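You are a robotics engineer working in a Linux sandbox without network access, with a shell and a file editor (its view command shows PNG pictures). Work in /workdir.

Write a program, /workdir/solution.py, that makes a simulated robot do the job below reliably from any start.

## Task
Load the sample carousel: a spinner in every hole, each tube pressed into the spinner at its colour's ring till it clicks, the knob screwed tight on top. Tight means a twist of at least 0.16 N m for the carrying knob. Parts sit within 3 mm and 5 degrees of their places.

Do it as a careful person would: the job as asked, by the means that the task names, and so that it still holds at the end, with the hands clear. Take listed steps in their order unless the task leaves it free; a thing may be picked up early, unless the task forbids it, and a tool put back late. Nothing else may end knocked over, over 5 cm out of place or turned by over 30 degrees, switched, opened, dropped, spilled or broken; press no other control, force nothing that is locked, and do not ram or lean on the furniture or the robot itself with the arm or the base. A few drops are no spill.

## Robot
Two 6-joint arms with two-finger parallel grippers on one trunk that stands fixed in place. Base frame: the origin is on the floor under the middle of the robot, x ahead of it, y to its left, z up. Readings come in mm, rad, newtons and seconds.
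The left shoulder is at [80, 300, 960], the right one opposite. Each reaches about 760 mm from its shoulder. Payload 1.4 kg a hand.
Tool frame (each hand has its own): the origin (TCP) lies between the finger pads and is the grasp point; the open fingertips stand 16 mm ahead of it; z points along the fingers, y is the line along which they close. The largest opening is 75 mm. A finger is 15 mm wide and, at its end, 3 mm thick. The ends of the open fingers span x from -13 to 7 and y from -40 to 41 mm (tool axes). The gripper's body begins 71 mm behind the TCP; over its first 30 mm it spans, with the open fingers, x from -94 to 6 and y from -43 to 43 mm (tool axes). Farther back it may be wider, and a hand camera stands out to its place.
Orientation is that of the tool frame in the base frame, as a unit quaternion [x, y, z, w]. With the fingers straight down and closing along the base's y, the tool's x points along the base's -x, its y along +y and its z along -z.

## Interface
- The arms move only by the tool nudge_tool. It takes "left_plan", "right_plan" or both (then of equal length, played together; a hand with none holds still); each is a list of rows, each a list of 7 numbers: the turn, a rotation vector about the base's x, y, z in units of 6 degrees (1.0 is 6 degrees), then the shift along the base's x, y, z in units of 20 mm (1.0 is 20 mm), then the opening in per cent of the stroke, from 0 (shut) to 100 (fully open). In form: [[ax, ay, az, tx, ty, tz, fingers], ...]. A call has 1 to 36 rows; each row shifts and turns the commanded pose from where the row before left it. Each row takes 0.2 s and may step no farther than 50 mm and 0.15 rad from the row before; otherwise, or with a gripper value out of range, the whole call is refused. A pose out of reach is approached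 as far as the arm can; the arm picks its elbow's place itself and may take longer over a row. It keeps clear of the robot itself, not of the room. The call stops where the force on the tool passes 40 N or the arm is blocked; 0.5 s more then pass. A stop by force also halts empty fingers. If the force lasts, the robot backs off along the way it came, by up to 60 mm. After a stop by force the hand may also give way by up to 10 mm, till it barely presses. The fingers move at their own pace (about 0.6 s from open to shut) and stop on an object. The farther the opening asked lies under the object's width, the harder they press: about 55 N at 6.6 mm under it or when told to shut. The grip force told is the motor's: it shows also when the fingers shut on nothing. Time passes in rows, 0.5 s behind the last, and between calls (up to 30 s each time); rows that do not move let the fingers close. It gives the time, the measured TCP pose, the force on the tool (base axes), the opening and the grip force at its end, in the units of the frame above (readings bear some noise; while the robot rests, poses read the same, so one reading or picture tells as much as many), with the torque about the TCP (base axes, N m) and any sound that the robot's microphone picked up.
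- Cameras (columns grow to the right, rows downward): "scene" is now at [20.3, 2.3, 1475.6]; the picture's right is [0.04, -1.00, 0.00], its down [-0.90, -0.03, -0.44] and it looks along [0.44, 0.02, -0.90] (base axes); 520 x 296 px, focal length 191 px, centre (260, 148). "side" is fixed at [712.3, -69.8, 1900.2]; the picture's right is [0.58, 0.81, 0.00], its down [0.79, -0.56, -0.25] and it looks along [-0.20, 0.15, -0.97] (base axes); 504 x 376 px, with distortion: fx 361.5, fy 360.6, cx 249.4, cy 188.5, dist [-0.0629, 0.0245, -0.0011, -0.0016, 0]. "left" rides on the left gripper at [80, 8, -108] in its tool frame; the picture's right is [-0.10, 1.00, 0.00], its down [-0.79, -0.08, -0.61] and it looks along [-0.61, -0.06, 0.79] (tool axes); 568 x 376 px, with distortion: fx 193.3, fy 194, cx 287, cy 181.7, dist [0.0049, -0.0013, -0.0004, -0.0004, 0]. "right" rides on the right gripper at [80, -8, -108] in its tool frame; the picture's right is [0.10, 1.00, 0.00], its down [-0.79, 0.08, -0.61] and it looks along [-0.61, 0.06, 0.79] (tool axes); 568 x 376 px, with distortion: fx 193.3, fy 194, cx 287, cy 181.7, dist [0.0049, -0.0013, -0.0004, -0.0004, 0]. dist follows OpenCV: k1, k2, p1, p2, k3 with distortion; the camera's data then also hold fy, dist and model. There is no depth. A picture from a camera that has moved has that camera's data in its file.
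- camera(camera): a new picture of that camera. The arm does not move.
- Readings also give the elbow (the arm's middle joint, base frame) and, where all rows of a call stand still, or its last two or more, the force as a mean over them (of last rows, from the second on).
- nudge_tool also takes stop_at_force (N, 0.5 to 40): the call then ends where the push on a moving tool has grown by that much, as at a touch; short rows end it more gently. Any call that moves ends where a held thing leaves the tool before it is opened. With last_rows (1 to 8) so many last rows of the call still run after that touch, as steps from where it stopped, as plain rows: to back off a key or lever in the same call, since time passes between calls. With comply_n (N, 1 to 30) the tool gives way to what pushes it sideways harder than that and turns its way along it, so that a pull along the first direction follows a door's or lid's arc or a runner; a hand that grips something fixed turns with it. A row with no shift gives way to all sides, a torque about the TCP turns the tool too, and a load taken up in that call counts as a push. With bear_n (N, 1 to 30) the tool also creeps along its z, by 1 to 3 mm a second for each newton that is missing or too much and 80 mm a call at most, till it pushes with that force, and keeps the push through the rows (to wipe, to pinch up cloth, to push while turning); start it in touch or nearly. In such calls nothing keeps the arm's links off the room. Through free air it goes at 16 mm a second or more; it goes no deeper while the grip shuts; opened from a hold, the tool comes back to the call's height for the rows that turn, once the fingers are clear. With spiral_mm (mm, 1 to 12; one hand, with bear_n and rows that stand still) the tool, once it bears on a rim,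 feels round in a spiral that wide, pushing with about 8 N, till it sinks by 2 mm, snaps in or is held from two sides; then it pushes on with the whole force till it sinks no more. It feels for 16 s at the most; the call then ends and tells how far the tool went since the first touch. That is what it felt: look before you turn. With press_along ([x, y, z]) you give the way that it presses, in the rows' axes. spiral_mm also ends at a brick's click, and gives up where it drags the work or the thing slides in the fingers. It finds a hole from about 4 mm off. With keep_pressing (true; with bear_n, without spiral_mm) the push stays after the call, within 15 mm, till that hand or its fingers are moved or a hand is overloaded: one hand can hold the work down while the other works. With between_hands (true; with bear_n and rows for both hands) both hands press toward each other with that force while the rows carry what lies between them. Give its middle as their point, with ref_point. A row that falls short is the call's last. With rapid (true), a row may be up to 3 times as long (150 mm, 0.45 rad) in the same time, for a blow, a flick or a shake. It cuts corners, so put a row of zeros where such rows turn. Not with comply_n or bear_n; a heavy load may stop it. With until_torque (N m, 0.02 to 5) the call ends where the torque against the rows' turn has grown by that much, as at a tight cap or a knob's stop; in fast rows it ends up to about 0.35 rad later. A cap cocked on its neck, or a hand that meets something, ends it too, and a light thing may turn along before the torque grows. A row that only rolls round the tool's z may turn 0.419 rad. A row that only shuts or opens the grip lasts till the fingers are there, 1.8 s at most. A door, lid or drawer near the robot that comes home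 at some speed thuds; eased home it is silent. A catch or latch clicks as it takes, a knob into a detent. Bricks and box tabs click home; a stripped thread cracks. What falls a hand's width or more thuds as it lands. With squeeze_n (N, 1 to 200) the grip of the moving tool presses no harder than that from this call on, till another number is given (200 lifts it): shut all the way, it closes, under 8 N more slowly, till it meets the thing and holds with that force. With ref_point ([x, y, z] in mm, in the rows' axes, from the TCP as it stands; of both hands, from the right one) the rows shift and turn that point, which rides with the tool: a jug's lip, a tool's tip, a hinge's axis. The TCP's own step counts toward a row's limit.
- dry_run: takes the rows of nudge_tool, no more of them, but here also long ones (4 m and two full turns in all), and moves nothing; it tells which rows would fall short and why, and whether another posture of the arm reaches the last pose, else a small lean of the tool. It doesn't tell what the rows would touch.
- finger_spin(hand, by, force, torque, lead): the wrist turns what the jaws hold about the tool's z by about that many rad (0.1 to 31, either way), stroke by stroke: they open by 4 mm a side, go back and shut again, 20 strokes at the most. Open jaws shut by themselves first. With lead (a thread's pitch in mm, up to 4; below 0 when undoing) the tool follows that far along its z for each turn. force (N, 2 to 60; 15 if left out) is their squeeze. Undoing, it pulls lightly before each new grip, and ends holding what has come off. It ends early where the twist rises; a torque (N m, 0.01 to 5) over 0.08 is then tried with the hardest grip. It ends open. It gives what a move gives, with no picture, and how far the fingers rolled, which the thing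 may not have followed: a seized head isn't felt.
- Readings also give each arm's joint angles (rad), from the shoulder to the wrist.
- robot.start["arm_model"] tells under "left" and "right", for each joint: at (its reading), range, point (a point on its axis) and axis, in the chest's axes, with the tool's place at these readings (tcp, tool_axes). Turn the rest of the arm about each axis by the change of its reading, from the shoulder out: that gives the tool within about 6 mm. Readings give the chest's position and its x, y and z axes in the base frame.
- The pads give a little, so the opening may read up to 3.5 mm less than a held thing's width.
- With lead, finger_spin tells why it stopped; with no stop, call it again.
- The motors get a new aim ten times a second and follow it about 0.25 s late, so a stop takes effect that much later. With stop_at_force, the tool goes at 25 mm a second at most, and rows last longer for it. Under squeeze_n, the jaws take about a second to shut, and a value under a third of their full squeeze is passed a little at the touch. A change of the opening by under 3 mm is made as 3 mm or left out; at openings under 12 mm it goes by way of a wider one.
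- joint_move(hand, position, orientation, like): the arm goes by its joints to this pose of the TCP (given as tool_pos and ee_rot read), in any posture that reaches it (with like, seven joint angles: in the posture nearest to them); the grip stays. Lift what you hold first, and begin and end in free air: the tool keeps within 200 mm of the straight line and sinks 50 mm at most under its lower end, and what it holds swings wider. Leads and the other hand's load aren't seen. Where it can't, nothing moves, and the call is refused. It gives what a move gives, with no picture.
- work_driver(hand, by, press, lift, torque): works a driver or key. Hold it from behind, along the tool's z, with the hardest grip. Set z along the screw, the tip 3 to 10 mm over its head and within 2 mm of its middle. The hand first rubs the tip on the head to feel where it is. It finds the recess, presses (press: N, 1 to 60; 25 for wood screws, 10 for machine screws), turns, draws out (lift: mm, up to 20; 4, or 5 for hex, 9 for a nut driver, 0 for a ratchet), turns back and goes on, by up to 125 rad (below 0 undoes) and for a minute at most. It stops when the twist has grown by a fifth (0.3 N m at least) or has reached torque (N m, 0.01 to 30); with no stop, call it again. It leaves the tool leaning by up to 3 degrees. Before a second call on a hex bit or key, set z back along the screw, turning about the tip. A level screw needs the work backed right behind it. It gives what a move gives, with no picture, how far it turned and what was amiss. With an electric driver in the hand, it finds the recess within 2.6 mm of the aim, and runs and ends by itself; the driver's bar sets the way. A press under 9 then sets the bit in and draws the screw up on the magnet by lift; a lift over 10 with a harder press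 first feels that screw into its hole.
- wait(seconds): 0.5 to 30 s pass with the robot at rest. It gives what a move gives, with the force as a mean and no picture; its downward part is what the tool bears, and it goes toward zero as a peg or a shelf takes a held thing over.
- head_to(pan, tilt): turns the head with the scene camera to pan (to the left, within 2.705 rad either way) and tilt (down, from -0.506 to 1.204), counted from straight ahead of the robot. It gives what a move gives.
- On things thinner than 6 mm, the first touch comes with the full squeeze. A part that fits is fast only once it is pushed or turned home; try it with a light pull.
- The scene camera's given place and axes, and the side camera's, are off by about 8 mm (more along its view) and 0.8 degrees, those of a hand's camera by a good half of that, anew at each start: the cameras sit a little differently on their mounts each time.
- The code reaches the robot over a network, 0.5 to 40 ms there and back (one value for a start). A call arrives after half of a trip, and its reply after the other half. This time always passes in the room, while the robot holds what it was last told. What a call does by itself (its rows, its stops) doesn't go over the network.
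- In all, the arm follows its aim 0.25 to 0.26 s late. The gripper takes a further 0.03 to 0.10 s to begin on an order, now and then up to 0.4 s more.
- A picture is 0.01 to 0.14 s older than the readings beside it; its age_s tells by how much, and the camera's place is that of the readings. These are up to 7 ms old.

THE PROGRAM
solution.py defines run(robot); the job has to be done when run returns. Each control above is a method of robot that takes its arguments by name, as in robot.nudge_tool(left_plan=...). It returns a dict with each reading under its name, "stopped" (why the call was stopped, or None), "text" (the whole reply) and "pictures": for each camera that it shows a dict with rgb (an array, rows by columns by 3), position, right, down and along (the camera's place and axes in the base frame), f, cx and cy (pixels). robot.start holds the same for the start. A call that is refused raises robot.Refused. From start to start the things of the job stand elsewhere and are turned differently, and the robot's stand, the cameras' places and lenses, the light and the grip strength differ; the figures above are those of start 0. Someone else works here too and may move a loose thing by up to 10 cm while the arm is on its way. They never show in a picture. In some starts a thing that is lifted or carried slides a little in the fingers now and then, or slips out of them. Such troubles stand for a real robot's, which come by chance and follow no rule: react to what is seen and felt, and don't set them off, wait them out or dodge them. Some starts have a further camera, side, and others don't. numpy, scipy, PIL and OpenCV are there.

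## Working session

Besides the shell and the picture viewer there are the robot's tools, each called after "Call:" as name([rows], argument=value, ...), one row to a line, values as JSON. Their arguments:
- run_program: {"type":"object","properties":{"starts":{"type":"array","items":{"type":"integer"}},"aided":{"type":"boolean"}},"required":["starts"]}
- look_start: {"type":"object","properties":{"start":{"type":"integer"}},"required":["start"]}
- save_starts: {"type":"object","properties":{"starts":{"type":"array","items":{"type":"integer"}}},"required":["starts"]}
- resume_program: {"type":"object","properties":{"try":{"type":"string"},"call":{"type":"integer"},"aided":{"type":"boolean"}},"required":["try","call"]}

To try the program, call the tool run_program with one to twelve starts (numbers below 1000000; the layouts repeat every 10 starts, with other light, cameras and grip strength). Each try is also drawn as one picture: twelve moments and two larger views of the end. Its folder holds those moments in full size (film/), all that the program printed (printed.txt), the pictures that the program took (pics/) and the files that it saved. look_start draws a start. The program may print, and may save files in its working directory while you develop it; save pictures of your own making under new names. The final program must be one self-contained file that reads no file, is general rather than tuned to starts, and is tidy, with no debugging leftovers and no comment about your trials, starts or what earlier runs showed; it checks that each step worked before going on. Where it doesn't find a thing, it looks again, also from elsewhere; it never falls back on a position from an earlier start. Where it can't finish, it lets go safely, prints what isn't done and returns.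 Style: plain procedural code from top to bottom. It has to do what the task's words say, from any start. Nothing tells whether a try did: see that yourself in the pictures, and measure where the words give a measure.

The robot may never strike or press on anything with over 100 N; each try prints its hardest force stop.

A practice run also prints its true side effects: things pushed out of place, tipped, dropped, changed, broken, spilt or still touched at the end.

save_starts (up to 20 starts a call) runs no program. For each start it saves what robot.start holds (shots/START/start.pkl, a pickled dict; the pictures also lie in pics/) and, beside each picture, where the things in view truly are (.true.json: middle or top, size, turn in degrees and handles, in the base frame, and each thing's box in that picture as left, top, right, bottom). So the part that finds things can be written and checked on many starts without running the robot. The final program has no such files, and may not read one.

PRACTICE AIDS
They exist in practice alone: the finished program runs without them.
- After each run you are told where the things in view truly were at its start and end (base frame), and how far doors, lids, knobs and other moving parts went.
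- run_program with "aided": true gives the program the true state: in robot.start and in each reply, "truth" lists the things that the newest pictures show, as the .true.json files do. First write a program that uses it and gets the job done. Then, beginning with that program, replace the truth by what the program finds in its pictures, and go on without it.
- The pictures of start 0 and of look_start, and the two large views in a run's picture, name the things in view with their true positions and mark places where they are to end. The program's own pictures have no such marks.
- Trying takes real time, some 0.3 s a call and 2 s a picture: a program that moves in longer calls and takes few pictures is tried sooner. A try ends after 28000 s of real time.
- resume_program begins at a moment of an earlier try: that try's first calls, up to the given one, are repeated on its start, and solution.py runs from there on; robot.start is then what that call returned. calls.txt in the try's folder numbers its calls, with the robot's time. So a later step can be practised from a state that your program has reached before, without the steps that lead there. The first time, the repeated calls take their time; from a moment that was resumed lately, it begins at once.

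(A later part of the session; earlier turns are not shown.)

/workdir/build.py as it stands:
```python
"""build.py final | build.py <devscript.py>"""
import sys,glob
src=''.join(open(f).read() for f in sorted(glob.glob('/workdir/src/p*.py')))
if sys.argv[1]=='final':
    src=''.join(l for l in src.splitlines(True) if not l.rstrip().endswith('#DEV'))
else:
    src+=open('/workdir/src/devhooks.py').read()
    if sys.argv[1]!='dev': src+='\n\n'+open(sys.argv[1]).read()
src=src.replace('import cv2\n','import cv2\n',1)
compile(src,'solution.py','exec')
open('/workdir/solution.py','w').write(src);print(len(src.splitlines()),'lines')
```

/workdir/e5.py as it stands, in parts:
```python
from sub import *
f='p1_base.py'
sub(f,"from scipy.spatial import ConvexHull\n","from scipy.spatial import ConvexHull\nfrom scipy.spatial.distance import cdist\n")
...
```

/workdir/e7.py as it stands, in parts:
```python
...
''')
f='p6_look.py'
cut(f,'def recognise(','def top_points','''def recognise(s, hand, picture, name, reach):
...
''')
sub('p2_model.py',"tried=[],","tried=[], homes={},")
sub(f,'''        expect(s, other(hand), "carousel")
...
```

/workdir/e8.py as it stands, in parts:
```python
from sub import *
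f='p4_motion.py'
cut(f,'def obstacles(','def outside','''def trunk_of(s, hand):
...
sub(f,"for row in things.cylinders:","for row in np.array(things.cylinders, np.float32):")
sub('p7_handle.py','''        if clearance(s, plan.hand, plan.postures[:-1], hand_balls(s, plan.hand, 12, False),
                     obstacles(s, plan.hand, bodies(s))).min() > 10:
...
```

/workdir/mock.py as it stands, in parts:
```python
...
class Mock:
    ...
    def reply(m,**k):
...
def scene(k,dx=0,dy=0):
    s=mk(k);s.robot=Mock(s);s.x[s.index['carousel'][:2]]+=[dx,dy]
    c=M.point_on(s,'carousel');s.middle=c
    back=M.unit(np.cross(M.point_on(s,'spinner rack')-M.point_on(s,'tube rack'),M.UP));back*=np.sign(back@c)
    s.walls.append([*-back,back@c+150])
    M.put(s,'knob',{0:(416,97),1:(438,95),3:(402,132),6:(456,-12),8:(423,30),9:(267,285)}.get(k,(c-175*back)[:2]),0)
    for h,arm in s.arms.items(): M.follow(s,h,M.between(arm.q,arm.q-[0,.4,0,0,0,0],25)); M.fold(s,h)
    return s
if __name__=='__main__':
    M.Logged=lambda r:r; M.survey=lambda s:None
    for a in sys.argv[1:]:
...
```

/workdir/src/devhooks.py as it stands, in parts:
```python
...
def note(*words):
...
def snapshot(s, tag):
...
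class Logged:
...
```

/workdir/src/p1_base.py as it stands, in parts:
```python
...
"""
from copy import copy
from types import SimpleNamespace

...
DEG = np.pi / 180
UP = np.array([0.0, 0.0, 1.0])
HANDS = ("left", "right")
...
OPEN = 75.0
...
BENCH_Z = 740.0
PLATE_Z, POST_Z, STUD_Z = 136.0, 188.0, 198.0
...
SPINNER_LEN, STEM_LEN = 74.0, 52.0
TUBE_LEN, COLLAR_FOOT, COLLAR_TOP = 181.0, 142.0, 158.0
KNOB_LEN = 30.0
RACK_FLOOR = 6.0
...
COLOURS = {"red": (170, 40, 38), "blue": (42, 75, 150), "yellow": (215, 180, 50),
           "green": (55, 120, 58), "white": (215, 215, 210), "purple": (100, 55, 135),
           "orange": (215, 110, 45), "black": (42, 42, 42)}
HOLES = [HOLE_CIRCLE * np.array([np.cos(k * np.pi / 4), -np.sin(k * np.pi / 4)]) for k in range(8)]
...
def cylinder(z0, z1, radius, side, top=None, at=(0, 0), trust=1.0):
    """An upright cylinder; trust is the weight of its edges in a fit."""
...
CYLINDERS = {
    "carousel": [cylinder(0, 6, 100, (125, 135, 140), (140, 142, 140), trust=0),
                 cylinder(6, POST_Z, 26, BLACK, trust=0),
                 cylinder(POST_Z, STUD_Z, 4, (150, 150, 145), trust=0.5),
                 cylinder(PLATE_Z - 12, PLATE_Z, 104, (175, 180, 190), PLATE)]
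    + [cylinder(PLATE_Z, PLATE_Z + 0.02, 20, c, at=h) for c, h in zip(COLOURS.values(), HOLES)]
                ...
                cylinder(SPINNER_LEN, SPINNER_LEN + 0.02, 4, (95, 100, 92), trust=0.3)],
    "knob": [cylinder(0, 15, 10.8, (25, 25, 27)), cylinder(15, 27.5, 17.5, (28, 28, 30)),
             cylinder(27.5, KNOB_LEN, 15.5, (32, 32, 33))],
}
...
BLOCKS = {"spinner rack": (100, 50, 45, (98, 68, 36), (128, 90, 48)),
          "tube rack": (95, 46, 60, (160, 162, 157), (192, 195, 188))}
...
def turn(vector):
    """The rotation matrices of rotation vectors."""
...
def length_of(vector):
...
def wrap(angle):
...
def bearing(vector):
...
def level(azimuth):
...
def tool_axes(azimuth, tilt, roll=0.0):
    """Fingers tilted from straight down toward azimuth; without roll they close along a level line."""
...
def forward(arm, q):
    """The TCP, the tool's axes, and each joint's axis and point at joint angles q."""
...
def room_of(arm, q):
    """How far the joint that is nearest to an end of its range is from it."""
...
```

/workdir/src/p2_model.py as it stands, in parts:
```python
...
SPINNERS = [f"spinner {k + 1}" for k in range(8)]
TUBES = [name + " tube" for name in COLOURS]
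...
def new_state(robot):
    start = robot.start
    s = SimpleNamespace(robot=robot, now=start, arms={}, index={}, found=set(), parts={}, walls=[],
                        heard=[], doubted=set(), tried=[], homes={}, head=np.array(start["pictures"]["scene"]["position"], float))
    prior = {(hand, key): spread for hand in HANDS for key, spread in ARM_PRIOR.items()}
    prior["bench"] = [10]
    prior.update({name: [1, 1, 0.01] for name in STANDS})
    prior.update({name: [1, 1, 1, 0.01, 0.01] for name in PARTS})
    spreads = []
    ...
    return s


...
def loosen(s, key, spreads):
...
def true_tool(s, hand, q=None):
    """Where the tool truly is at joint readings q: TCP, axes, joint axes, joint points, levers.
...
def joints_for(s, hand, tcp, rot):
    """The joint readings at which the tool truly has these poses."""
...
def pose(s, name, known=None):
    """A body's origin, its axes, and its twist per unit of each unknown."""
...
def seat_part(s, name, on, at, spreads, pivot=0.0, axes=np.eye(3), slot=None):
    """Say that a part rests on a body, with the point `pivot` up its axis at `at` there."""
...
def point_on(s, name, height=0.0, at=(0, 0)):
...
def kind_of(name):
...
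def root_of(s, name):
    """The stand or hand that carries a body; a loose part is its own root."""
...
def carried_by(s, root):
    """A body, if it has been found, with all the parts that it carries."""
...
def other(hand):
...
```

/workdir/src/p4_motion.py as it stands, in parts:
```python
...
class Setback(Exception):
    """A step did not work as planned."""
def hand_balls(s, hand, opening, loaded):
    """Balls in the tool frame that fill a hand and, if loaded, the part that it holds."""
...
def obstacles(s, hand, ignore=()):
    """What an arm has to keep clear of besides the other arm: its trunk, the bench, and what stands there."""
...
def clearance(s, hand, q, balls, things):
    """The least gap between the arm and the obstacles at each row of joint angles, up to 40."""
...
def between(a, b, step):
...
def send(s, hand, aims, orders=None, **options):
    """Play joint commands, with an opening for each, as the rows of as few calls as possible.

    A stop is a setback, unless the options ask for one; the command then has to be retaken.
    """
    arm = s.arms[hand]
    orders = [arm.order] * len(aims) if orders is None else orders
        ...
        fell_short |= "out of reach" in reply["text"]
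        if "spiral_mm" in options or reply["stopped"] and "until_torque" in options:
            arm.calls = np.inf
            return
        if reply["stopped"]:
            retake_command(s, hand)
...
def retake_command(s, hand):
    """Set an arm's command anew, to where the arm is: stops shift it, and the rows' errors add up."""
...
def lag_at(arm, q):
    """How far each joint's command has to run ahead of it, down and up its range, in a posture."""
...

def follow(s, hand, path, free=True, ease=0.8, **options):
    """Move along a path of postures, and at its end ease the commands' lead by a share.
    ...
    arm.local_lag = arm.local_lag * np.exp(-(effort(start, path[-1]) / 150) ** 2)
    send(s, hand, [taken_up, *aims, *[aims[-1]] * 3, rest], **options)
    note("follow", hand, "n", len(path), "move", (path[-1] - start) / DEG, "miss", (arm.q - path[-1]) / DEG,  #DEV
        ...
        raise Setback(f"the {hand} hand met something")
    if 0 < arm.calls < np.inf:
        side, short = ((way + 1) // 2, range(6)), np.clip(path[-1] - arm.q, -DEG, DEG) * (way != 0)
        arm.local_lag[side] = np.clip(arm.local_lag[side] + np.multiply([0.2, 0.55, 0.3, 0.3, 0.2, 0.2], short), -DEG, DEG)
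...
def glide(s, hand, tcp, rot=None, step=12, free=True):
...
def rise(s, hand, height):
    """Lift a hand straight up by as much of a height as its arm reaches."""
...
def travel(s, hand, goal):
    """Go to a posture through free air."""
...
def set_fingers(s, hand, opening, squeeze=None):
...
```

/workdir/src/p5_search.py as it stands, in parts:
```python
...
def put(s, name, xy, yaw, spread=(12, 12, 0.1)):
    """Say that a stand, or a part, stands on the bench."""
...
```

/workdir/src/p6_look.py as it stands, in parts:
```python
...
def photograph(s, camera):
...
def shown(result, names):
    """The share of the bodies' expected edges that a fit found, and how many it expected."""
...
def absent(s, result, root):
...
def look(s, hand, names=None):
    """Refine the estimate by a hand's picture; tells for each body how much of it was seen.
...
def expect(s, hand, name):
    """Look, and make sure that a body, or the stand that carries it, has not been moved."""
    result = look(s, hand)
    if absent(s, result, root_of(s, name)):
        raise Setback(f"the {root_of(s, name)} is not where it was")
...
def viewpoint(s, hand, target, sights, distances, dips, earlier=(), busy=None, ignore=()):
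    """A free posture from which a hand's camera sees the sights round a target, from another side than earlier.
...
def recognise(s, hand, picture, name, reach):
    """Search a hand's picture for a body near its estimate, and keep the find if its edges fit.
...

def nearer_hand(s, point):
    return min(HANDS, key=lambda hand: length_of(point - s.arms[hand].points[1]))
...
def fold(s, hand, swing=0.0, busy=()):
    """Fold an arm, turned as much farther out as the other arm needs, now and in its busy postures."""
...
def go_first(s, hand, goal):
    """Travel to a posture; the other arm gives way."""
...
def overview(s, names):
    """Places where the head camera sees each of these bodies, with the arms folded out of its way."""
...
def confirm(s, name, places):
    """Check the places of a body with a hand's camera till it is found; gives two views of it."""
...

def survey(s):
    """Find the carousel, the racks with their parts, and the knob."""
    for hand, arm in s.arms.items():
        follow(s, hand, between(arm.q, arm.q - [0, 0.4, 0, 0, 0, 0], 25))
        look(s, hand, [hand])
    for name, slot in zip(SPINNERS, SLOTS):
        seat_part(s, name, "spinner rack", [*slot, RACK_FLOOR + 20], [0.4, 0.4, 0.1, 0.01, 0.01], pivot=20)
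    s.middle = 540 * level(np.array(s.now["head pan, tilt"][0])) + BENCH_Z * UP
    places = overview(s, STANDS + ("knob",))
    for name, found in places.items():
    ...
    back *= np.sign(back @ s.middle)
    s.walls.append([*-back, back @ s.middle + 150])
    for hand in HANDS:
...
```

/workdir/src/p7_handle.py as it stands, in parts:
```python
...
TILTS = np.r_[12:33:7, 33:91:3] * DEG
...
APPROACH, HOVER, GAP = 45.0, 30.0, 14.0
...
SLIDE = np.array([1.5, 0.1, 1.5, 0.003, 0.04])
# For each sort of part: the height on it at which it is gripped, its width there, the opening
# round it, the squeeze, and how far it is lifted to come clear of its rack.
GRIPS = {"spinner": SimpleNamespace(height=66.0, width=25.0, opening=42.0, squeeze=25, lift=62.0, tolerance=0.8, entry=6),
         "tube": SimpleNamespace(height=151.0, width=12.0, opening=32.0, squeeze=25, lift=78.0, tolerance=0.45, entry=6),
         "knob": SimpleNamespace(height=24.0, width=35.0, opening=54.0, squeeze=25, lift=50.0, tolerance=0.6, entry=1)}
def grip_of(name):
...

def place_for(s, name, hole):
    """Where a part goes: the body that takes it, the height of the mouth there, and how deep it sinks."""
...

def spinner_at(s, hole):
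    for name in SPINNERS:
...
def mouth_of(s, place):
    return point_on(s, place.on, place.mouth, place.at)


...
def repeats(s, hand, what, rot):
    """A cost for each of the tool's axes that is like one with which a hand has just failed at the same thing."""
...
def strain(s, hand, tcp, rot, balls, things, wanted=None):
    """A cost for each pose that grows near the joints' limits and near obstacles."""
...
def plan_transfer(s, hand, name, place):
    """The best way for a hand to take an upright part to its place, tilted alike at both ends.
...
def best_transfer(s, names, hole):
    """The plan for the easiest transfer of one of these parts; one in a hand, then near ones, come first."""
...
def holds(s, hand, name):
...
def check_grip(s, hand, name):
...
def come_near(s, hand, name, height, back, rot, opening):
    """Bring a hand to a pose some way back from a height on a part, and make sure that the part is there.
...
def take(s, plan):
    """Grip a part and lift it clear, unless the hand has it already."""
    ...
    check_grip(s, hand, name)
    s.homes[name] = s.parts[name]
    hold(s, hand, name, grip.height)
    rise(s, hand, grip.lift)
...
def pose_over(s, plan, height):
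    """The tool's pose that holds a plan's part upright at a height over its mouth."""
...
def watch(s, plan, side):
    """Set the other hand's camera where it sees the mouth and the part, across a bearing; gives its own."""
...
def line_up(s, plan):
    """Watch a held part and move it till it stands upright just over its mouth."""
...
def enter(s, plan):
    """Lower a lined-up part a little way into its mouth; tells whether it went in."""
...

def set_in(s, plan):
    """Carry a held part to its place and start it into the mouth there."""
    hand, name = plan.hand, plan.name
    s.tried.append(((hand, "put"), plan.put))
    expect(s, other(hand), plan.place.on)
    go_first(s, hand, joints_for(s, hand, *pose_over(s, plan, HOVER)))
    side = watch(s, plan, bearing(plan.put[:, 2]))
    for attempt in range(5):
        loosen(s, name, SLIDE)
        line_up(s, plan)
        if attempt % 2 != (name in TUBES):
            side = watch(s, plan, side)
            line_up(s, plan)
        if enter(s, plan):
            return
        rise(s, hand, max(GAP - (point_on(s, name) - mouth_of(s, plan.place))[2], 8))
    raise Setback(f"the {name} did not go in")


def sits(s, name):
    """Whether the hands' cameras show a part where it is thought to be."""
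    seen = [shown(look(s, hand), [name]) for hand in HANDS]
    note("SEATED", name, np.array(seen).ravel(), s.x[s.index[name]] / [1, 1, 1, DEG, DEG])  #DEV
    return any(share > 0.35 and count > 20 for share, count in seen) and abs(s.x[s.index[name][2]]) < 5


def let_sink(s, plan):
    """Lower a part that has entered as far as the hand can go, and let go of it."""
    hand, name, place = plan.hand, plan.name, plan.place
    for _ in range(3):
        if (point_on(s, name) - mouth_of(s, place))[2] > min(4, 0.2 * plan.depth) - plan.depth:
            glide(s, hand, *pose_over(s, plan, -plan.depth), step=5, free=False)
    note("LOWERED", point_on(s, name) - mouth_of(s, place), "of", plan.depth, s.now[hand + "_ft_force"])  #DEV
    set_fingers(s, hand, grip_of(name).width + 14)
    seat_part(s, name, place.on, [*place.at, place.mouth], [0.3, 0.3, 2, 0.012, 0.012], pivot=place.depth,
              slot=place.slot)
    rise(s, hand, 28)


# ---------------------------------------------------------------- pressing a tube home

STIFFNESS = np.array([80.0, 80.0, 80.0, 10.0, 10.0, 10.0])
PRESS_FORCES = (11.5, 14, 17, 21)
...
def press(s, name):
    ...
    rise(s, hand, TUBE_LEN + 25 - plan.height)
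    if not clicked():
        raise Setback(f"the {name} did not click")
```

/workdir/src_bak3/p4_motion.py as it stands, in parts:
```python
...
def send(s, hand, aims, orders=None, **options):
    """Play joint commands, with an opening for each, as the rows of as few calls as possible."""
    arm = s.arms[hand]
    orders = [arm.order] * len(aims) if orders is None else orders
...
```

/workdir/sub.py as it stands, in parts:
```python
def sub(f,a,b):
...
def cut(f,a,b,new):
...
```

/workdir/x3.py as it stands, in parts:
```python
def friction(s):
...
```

```bash
cd /workdir; cat > src/p8_knob.py <<'E'


# ---------------------------------------------------------------- screwing the knob on

# The twist, in N m, that has to be read for the knob to count as tight; it allows for the joints' friction.
TIGHT_TWIST = 0.3


def widest_stroke(s, hand, tilts, heights):
    """The tilt, and the first and last bearing, of a hand's longest clockwise turn at heights over the post."""
    things = obstacles(s, hand, ["knob"])
    balls = hand_balls(s, hand, GRIPS["knob"].opening, False)
    post = point_on(s, "carousel", POST_Z)
    bearings = bearing(post - s.arms[hand].points[0]) + np.arange(66, -67, -3) * DEG
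    strokes = []
    for tilt in tilts:
        rot = tool_axes(bearings, np.full(len(bearings), tilt))
        free = sum(strain(s, hand, post + height * UP, rot, balls, things) for height in heights) < 1.3
        ends = np.diff(np.r_[0, free, 0]).nonzero()[0].reshape(-1, 2) - [0, 1]
        strokes += [SimpleNamespace(hand=hand, tilt=tilt, first=bearings[a], last=bearings[b], merit=(
            bearings[a] - bearings[b] - 0.6 * tilt - repeats(s, hand, "stroke", rot[a]))) for a, b in ends if b > a + 5]
    return max(strokes, key=lambda stroke: stroke.merit, default=None)


def stroke_postures(s, stroke, height, bearings):
    bearings = np.linspace(*bearings, int(abs(bearings[1] - bearings[0]) / (8 * DEG)) + 2)
    return joints_for(s, stroke.hand, point_on(s, "carousel", POST_Z + height),
                      tool_axes(bearings, np.full(len(bearings), stroke.tilt)))


def twist(s, hand, angle, pieces=1):
    """Turn the knob clockwise, piece by piece till it resists, and let go; gives the last twist."""
    arm, stud = s.arms[hand], point_on(s, "carousel", STUD_Z)
    tcp, rot = true_tool(s, hand)[:2]
    shares = np.linspace(0, 1, pieces * (int(angle / pieces / (7 * DEG)) + 1) + 1)[1:]
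    turns = turn(np.outer(-shares * angle, UP))
    for path in np.split(joints_for(s, hand, stud + turns @ (tcp - stud) - np.outer(shares, UP), turns @ rot), pieces):
        follow(s, hand, path[:max(np.cumprod(room_of(arm, path) > -0.05).sum(), 1)], free=False, ease=0, learn=False)
        torque = s.now[hand + "_wrist_torque"][2]
        note("piece", s.now[hand + "_wrist_torque"], "F", s.now[hand + "_ft_force"], "open", arm.opening, "short", forward(arm, path[-1])[0] - forward(arm, arm.q)[0], (path[-1] - arm.q) / DEG)  #DEV
        if torque > TIGHT_TWIST:
            break
    send(s, hand, [arm.q + lag_at(arm, arm.q).mean(0)] * 2)
    set_fingers(s, hand, GRIPS["knob"].opening)
    return torque


def knob_height(s):
    return (point_on(s, "knob") - point_on(s, "carousel", POST_Z))[2]


def start_knob(s):
    """Set the knob on the stud and give it a first turn."""
    if s.parts["knob"].on != "carousel":
        plan = best_transfer(s, ["knob"], None)
        stroke = widest_stroke(s, plan.hand, [plan.tilt], (25, 66))
        sweep = 15 * DEG
        if stroke:
            sweep = 0.75 ** (1 + sum(what == "put" for (_, what), _ in s.tried)) * (stroke.first - stroke.last)
            plan.put = tool_axes(stroke.last + sweep, plan.tilt)
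        take(s, plan)
        set_in(s, plan)
        seat_part(s, "knob", "carousel", [0, 0, STUD_Z - 2.5], [0.3, 0.3, 1.5, 0.01, 0.01])
        twist(s, plan.hand, sweep)
        rise(s, plan.hand, 25)
    check_seat(s, "knob")


def tighten_knob(s):
    """Screw the knob down stroke by stroke, till it resists in two grips running.

    Till it is nearly down, the grip is so light that it would slip before the carousel turned.
    """
    strokes = [widest_stroke(s, hand, TILTS[::2], (20, 50)) for hand in HANDS]
    if not any(strokes):
        raise Setback("no hand can turn the knob")
    stroke = max(filter(None, strokes), key=lambda stroke: stroke.merit)
    hand, grip, first = stroke.hand, GRIPS["knob"], tool_axes(stroke.first, stroke.tilt)
    height = lambda: knob_height(s) + grip.height
    sweep, resisted = stroke.first - stroke.last, 0
    note("TIGHTEN", hand, stroke.tilt / DEG, sweep / DEG)  #DEV
    s.tried.append(((hand, "stroke"), first))
    fold(s, other(hand), busy=stroke_postures(s, stroke, height(), (stroke.first, stroke.last)))
    come_near(s, hand, "knob", 52, 0, first, grip.opening)
    for count in range(int(9 * 2 * np.pi / sweep)):
        loosen(s, "knob", [0.05, 0.05, 0.5, 0.001, 0.001])
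        loosen(s, "carousel", [0.3, 0.3, 0.004])
        expect(s, hand, "knob")
        for _ in range(3):
            centre = point_on(s, "carousel", POST_Z + height())
            if length_of(centre - true_tool(s, hand)[0]) > 3.5:
                glide(s, hand, centre, first, step=8)
        nearly_down = knob_height(s) < 2.5 or count * sweep > 5 * 2 * np.pi
        set_fingers(s, hand, 0, 26 if nearly_down else 12)
        check_grip(s, hand, "knob")
        torque = twist(s, hand, sweep, int(sweep / (18 * DEG)) if nearly_down else 1)
        note("STROKE", "height", knob_height(s), "torque", torque, "carousel", s.x[s.index["carousel"]] / [1, 1, DEG])  #DEV
        resisted = resisted + 1 if torque > TIGHT_TWIST and knob_height(s) < 2 else 0
        if resisted == 2:
            return rise(s, hand, 30)
        if s.arms[hand].calls > 8:
            retake_command(s, hand)
        gone = wrap(stroke.first - bearing(true_tool(s, hand)[1][:, 2]))
        follow(s, hand, stroke_postures(s, stroke, height(), (stroke.first - gone, stroke.first))[1:])
    raise Setback("the knob did not come tight")
E
cat > src/p9_run.py <<'E'


# ---------------------------------------------------------------- after a setback

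def find_again(s, name):
    """Look for a stand, or a part on the bench, that isn't where it was."""
    origin, rot, _ = pose(s, name)
    put(s, name, origin[:2], bearing(rot[:, 0]), (40, 40, 0.3))
    hands = sorted(HANDS, key=lambda hand: length_of(true_tool(s, hand)[0] - origin))
    if not any(recognise(s, hand, photograph(s, hand), name, 140) for hand in hands):
        confirm(s, name, overview(s, [name])[name])
    s.doubted.discard(name)


def find_lost(s, name):
    """Look for a part that has got away: in the place it was bound for, where it came from, or on the bench."""
    for place in s.haunts[name]:
        if place.on == "bench":
            confirm(s, name, overview(s, [name])[name])
        else:
            settle(s, name, place)
        if seen_from_around(s, name):
            return
    del s.parts[name]
    raise Setback(f"the {name} got away and was not found")


def free_hand(s, hand):
    """Open a hand that holds no part, and lift it clear of things."""
    arm = s.arms[hand]
    for name in carried_by(s, hand):
        if not holds(s, hand, name):
            del s.parts[name]
    if not carried_by(s, hand) and arm.order < 5:
        set_fingers(s, hand, min(arm.opening + 18, OPEN))
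    for _ in range(5):
        if clearance(s, hand, arm.q, hand_balls(s, hand, arm.opening, True), obstacles(s, hand))[0] < 8:
            rise(s, hand, 35)


def recover(s):
    """Get the hands free, and find again what has been moved or has got away."""
    for hand in HANDS:
        free_hand(s, hand)
    for name in sorted(s.doubted):
        find_again(s, name)
    for name in sorted(s.haunts.keys() - s.parts.keys()):
        find_lost(s, name)


def persist(s, step, *arguments):
    """Do a step, and after a setback take stock and try it again in another way."""
    s.tried = []
    for attempt in range(6):
        try:
            if attempt or s.doubted:
                recover(s)
            return step(s, *arguments)
        except Setback as setback:
            note("SETBACK", step.__name__, arguments, setback, "\n" + _tb.format_exc())  #DEV
            snapshot(s, "setback")  #DEV
            reason = setback
    raise reason


def put_away(s, hand):
    """Take the part in a hand back to where it came from, or else stand it on a free spot of the bench."""
    for name in carried_by(s, hand):
        home = s.haunts[name][1]
        if len(s.tried) > 1:
            spots = point_on(s, "carousel") + 170 * level(np.arange(0, 360, 15) * DEG)
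            room = np.min([length_of(spots - point_on(s, rack)) for rack in BLOCKS], 0)
            home = bench_place(spots[np.argmax(np.minimum(room, 170) - 0.2 * length_of(spots))])
        plan = plan_transfer(s, hand, name, home)
        if not np.isfinite(plan.cost):
            s.tried += [((hand, "put"), plan.put)] * 2
            raise Setback(f"the {name} cannot be put down there")
        set_in(s, plan)
        let_sink(s, plan)


# ---------------------------------------------------------------- the job

def load(s, names, hole):
    plan = best_transfer(s, names, hole)
    take(s, plan)
    set_in(s, plan)
    let_sink(s, plan)


def load_spinner(s, hole):
    if not spinner_at(s, hole):
        load(s, [name for name in SPINNERS if root_of(s, name) != "carousel"], hole)
    check_seat(s, spinner_at(s, hole))


def load_tube(s, hole):
    if root_of(s, TUBES[hole]) != "carousel":
        load(s, [TUBES[hole]], hole)
    check_seat(s, TUBES[hole])


def steps_of(s):
    """The job's steps in their order, each with its name; far holes come first, while the way to them is free."""
    middle, colours = point_on(s, "carousel") * [1, 1, 0], list(COLOURS)
    holes = sorted(range(len(HOLES)), key=lambda hole: -point_on(s, "carousel", 0, HOLES[hole]) @ middle)
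    steps = [(f"set a spinner at the {colours[hole]} ring", load_spinner, hole) for hole in holes]
    for hole in holes:
        steps += [(f"set the {TUBES[hole]} in", load_tube, hole), (f"press the {TUBES[hole]} home", press, TUBES[hole])]
    return steps + [("set the knob on", start_knob), ("tighten the knob", tighten_knob)]


def run(robot):
    robot = Logged(robot)  #DEV
    s = new_state(robot)
    steps = [("find the things and load the carousel",)]
    try:
        lift_hands(s)
        persist(s, survey)
        steps = steps_of(s)
        while steps:
            persist(s, *steps[0][1:])
            snapshot(s, "done")  #DEV
            steps.pop(0)
        print("The carousel is loaded and its knob is tight.")
    except Setback as setback:
        note("FAILED", setback, _tb.format_exc())  #DEV
        print(f"Stopped, as {setback}. Not done:", "; ".join(step[0] for step in steps))
    s.doubted, s.haunts = set(), {name: places for name, places in s.haunts.items() if name in s.parts}
    for hand in HANDS:
        try:
            free_hand(s, hand)
            persist(s, put_away, hand)
            persist(s, fold, hand)
        except Setback as setback:
            print(f"The {hand} arm is not cleared away, as {setback}.")
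E
cat > e9.py <<'E'
from sub import *
f='p1_base.py'
sub(f,'''    "knob": [cylinder(0, 15, 10.8, (25, 25, 27)), cylinder(15, 27.5, 17.5, (28, 28, 30)),
             cylinder(27.5, KNOB_LEN, 15.5, (32, 32, 33))],''','''    "knob": [cylinder(0, 15, 11, (25, 25, 27)), cylinder(15, 28.3, 17.1, (28, 28, 30)),
             cylinder(28.3, KNOB_LEN, 16.3, (32, 32, 33))],''')
sub(f,"from copy import copy\n","from contextlib import suppress\nfrom copy import copy\n")
sub('p2_model.py',"homes={},","haunts={},")
f='p4_motion.py'
sub(f,'''as the rows of as few calls as possible.

    A stop is a setback, unless the options ask for one; the command then has to be retaken.
    """
''','''as the rows of as few calls as possible."""
''')
sub(f,'''        if "spiral_mm" in options or reply["stopped"] and "until_torque" in options:
            arm.calls = np.inf
            return
''','')
sub(f,"ease=0.8, **options):","ease=0.8, learn=True):")
sub(f,"rest], **options)","rest])")
sub(f,"    if 0 < arm.calls < np.inf:\n","    if learn and 0 < arm.calls < np.inf:\n")
f='p6_look.py'
sub(f,'''def survey(s):
    """Find the carousel, the racks with their parts, and the knob."""
    for hand, arm in s.arms.items():
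        follow(s, hand, between(arm.q, arm.q - [0, 0.4, 0, 0, 0, 0], 25))
        look(s, hand, [hand])
''','''def lift_hands(s):
    """Raise the hands over whatever may stand on the bench, and see where their fingers are."""
    for hand, arm in s.arms.items():
        follow(s, hand, between(arm.q, arm.q - [0, 0.4, 0, 0, 0, 0], 25), free=False)
        look(s, hand, [hand])
    s.middle = 540 * level(np.array(s.now["head pan, tilt"][0])) + BENCH_Z * UP


def survey(s):
    """Find the carousel, the racks with their parts, and the knob."""
    s.parts = {name: part for name, part in s.parts.items() if name not in TUBES}
''')
sub(f,'''    s.middle = 540 * level(np.array(s.now["head pan, tilt"][0])) + BENCH_Z * UP
    places''','''    places''')
sub(f,"s.walls.append([*-back, back @ s.middle + 150])","s.walls = [[*-back, back @ s.middle + 150]]")
sub(f,'''def nearer_hand(''','''def in_sight(s, name):
    """Whether either hand's camera shows a part where it is thought to be."""
    seen = [shown(look(s, hand), [name]) for hand in HANDS]
    note("SEATED", name, np.array(seen).ravel(), s.x[s.index[name]] / [1, 1, 1, DEG, DEG])  #DEV
    return any(share > 0.4 and count > 20 for share, count in seen)


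def seen_from_around(s, name):
    """Whether a part shows where it is thought to be, from where the cameras are or from two more sides."""
    earlier = []
    while not in_sight(s, name):
        if len(earlier) == 2:
            return False
        top = point_on(s, name, CYLINDERS[kind_of(name)][:, 3].max() - 15)
        hand = nearer_hand(s, top)
        fold(s, other(hand))
        set_fingers(s, hand, OPEN)
        goal, azimuth = viewpoint(s, hand, top, top + np.outer([-12, 0, 12], UP), [190, 225, 270, 320, 390],
                                  np.array([22, 14, 30, 38, 46]) * DEG, earlier, ignore=[name])
        earlier.append(azimuth)
        travel(s, hand, goal)
    return True


def nearer_hand(''')
f='p7_handle.py'
cut(f,'def place_for(','def spinner_at','''def place_on(on, at, mouth, depth, slot=None):
    """A place for a part: the body that takes it, where its mouth is on that, and how deep the part sinks."""
    return SimpleNamespace(on=on, at=at, mouth=mouth, depth=depth, slot=slot, aside=np.zeros(3))


def bench_place(point):
    return place_on("bench", point[:2], 0, 0)


def place_for(s, name, hole):
    if name in SPINNERS:
        return place_on("carousel", HOLES[hole], PLATE_Z, STEM_LEN, hole)
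    if name in TUBES:
        return place_on(spinner_at(s, hole), (0, 0), SPINNER_LEN, COLLAR_FOOT, hole)
    return place_on("carousel", (0, 0), STUD_Z, STUD_Z - POST_Z)


def place_of(s, name):
    """The place in its rack, or on the bench, where a part waits."""
    part = s.parts[name]
    if part.on in BLOCKS:
        return place_on(part.on, part.at[:2], BLOCKS[part.on][2], BLOCKS[part.on][2] - RACK_FLOOR)
    return bench_place(point_on(s, name))


def settle(s, name, place):
    seat_part(s, name, place.on, [*place.at, place.mouth], [0.3, 0.3, 2, 0.012, 0.012], place.depth, slot=place.slot)


''')
sub(f,"    return point_on(s, place.on, place.mouth, place.at)\n","    return point_on(s, place.on, place.mouth, place.at) + place.aside\n")
sub(f,"    s.homes[name] = s.parts[name]\n","    s.haunts[name] = plan.place, place_of(s, name)\n")
cut(f,'def set_in(','\n\n# ---------------------------------------------------------------- pressing','''def set_in(s, plan):
    """Carry a held part to its place and start it into the mouth there, aiming round about it if it misses."""
    hand, name, place = plan.hand, plan.name, plan.place
    s.tried.append(((hand, "put"), plan.put))
    expect(s, other(hand), place.on)
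    go_first(s, hand, joints_for(s, hand, *pose_over(s, plan, HOVER)))
    if place.on == "bench":
        return
    ahead = bearing(plan.put[:, 2])
    side = watch(s, plan, ahead)
    for attempt, aim in enumerate(AIMS):
        place.aside = turn(ahead * UP) @ [*aim, 0] * grip_of(name).tolerance
        loosen(s, name, SLIDE)
        line_up(s, plan)
        if attempt in ((0, 1, 4, 7) if name in TUBES else (1, 2, 6)):
            side = watch(s, plan, side)
            line_up(s, plan)
        if enter(s, plan):
            return
        rise(s, hand, max(GAP - (point_on(s, name) - mouth_of(s, place))[2], 8))
    raise Setback(f"the {name} did not go in")


def let_sink(s, plan):
    """Lower a part that has entered as far as the hand can go, and let go of it."""
    hand, name, place = plan.hand, plan.name, plan.place
    with suppress(Setback):
        for _ in range(3):
            if (point_on(s, name) - mouth_of(s, place))[2] > np.clip(0.2 * plan.depth, 0, 4) - plan.depth:
                glide(s, hand, *pose_over(s, plan, -plan.depth), step=5, free=False)
    note("LOWERED", point_on(s, name) - mouth_of(s, place), "of", plan.depth, s.now[hand + "_ft_force"])  #DEV
    set_fingers(s, hand, grip_of(name).width + 14)
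    settle(s, name, place)
    rise(s, hand, 28)


def check_seat(s, name):
    if not seen_from_around(s, name):
        del s.parts[name]
        raise Setback(f"the {name} does not sit in its place")
''')
sub(f,'''# For each sort of part:''','''# Where a part is aimed, try after try: how far ahead of its mouth and to the left, in tolerances.
AIMS = ((0, 0), (0, 0), (-1.7, 0), (1.5, 0), (-0.8, 1.4), (-0.8, -1.4), (-3.2, 0), (0.9, 1.4), (0.9, -1.4))
# For each sort of part:''')
sub(f,'''    if not clicked():
        raise Setback(f"the {name} did not click")''','''    if not clicked():
        raise Setback(f"the {name} did not click")''')
sub('p6_look.py','''    if absent(s, result, root_of(s, name)):''','''    if absent(s, result, root_of(s, name)):''')
E
python e9.py; sed -i "s/M.survey=lambda s:None/M.survey=M.lift_hands=lambda s:None/; s/M.follow(s,h,M.between(arm.q,arm.q-\[0,.4,0,0,0,0\],25)); M.fold(s,h)/M.follow(s,h,M.between(arm.q,arm.q-[0,.4,0,0,0,0],25)); M.fold(s,h)/" mock.py; (NOTE=1 python mock.py 6 > /tmp/m1.txt 2>&1 &  NOTE=1 python mock.py 9 > /tmp/m2.txt 2>&1; wait); sh /tmp/g.sh /tmp/m1.txt /tmp/m2.txt; tail -qn 4 /tmp/m1.txt /tmp/m2.txt | cut -c1-200
```

```text
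spi5>4 r c2.68 t69 d12 e40 | spi8>3 l c1.13 t69 d39 e51 | spi6>5 r c0.42 t69 d45 e76 | spi7>2 l c0.32 t51 d39 e55 | spi4>6 l c0.37 t54 d39 e50 | spi3>1 l c0.38 t45 d39 e67 | spi2>7 l c0.40 t45 d39 e59 | spi1>0 l c0.32 t51 d39 e84 | whi>4 r c2.03 t81 d74 e47 | gre>3 l c1.07 t87 d124 e61 | pur>5 l c6.18 t84 d41 e63 | yel>2 l c0.49 t63 d124 e55 | ora>6 r c0.47 t57 d124 e53 | blu>1 r c0.52 t69 d124 e51 | bla>7 r c0.46 t54 d124 e56 | red>0 r c0.48 t60 d124 e58 | kno>None l c0.40 t51 d8 e44 | TIGHTEN left 78.00 114.00
6 calls 740 rows 5422 40s
spi5>3 l c0.48 t36 d39 e110 | spi6>4 l c0.45 t33 d39 e104 | spi1>2 l c0.42 t42 d39 e126 | spi7>5 l c0.44 t36 d39 e110 | spi2>1 l c0.36 t45 d39 e139 | spi8>6 l c0.33 t48 d39 e135 | spi3>0 l c0.34 t48 d39 e146 | spi4>7 l c0.32 t48 d39 e143 | gre>3 l c0.53 t33 d124 e82 | whi>4 l c0.46 t51 d124 e104 | yel>2 l c0.46 t51 d124 e114 | pur>5 l c0.51 t36 d124 e87 | blu>1 l c0.46 t51 d124 e120 | ora>6 l c0.46 t51 d124 e115 | red>0 l c0.46 t51 d124 e123 | bla>7 l c0.46 t51 d124 e121 | kno>None l c0.82 t19 d6 e98 | TIGHTEN left 54.00 132.00
9 calls 713 rows 5331 29s
follow left n 4 move [ 0.01 -2.28 -3.08  5.35  0.   -0.  ] miss [-0.01 -0.01  0.03 -0.03 -0.    0.  ] mm [0.02 0.11 0.01]
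The carousel is loaded and its knob is tight.
follow left n 27 move [-36.59 -84.82  49.04  71.28 -47.09 -13.23] miss [-0.01  0.01 -0.03  0.02 -0.   -0.01] mm [0.02 0.02 0.13]
6 calls 740 rows 5422 40s
follow left n 4 move [ 0.01 -1.62 -5.6   7.24  0.    0.01] miss [-0.01 -0.    0.    0.   -0.   -0.01] mm [-0.02  0.02  0.  ]
The carousel is loaded and its knob is tight.
follow left n 11 move [  6.45 -32.15   1.66  24.53 -46.81 -50.72] miss [-0.01 -0.01 -0.    0.   -0.01  0.  ] mm [-0.02  0.01  0.02]
9 calls 713 rows 5331 29s
```

```bash
cd /workdir && ls && ls runs | tail -8 && wc -l src/*.py && python build.py dev && python -m py_compile solution.py && wc -l solution.py
```

```text
an1.py
an2.py
an3.py
an4.py
ba0.py
ba1.pkl
ba1.py
build.py
dev.py
e1.py
e2.py
e3.py
e4.py
e5.py
e6.py
e7.py
e8.py
e9.py
ed.py
explore_lib.py
fitfinger.py
guard.pkl
kin.py
mock.py
pics
runs
shots
solution.py
src
src_bak1
src_bak2
src_bak3
start0
sub.py
t1.py
t10.py
t11.py
t12.py
t13.py
t14.py
t15.py
t16.py
t17.py
t18.py
t19.py
t2.py
t20.py
t21.py
t22.py
t23.py
t24.py
t25.py
t26.py
t27.py
t28.py
t29.py
t3.py
t30.py
t31.py
t32.py
t33.py
t34.py
t35.py
t36.py
t37.py
t38.py
t4.py
t5.py
t6.py
t7.py
t8.py
t9.py
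tools.py
v
vis0.py
x1.py
x10.py
x2.py
x3.py
x4.py
x5.py
x6.py
x7.py
x8.py
x9.py
022_start38
022_start39
022_start41
022_start46
024_start33
024_start36
024_start37
024_start39
    55 src/devhooks.py
   220 src/p1_base.py
   183 src/p2_model.py
   384 src/p3_vision.py
   274 src/p4_motion.py
    83 src/p5_search.py
   318 src/p6_look.py
   438 src/p7_handle.py
   105 src/p8_knob.py
   136 src/p9_run.py
  2196 total
2196 lines
2196 solution.py
```

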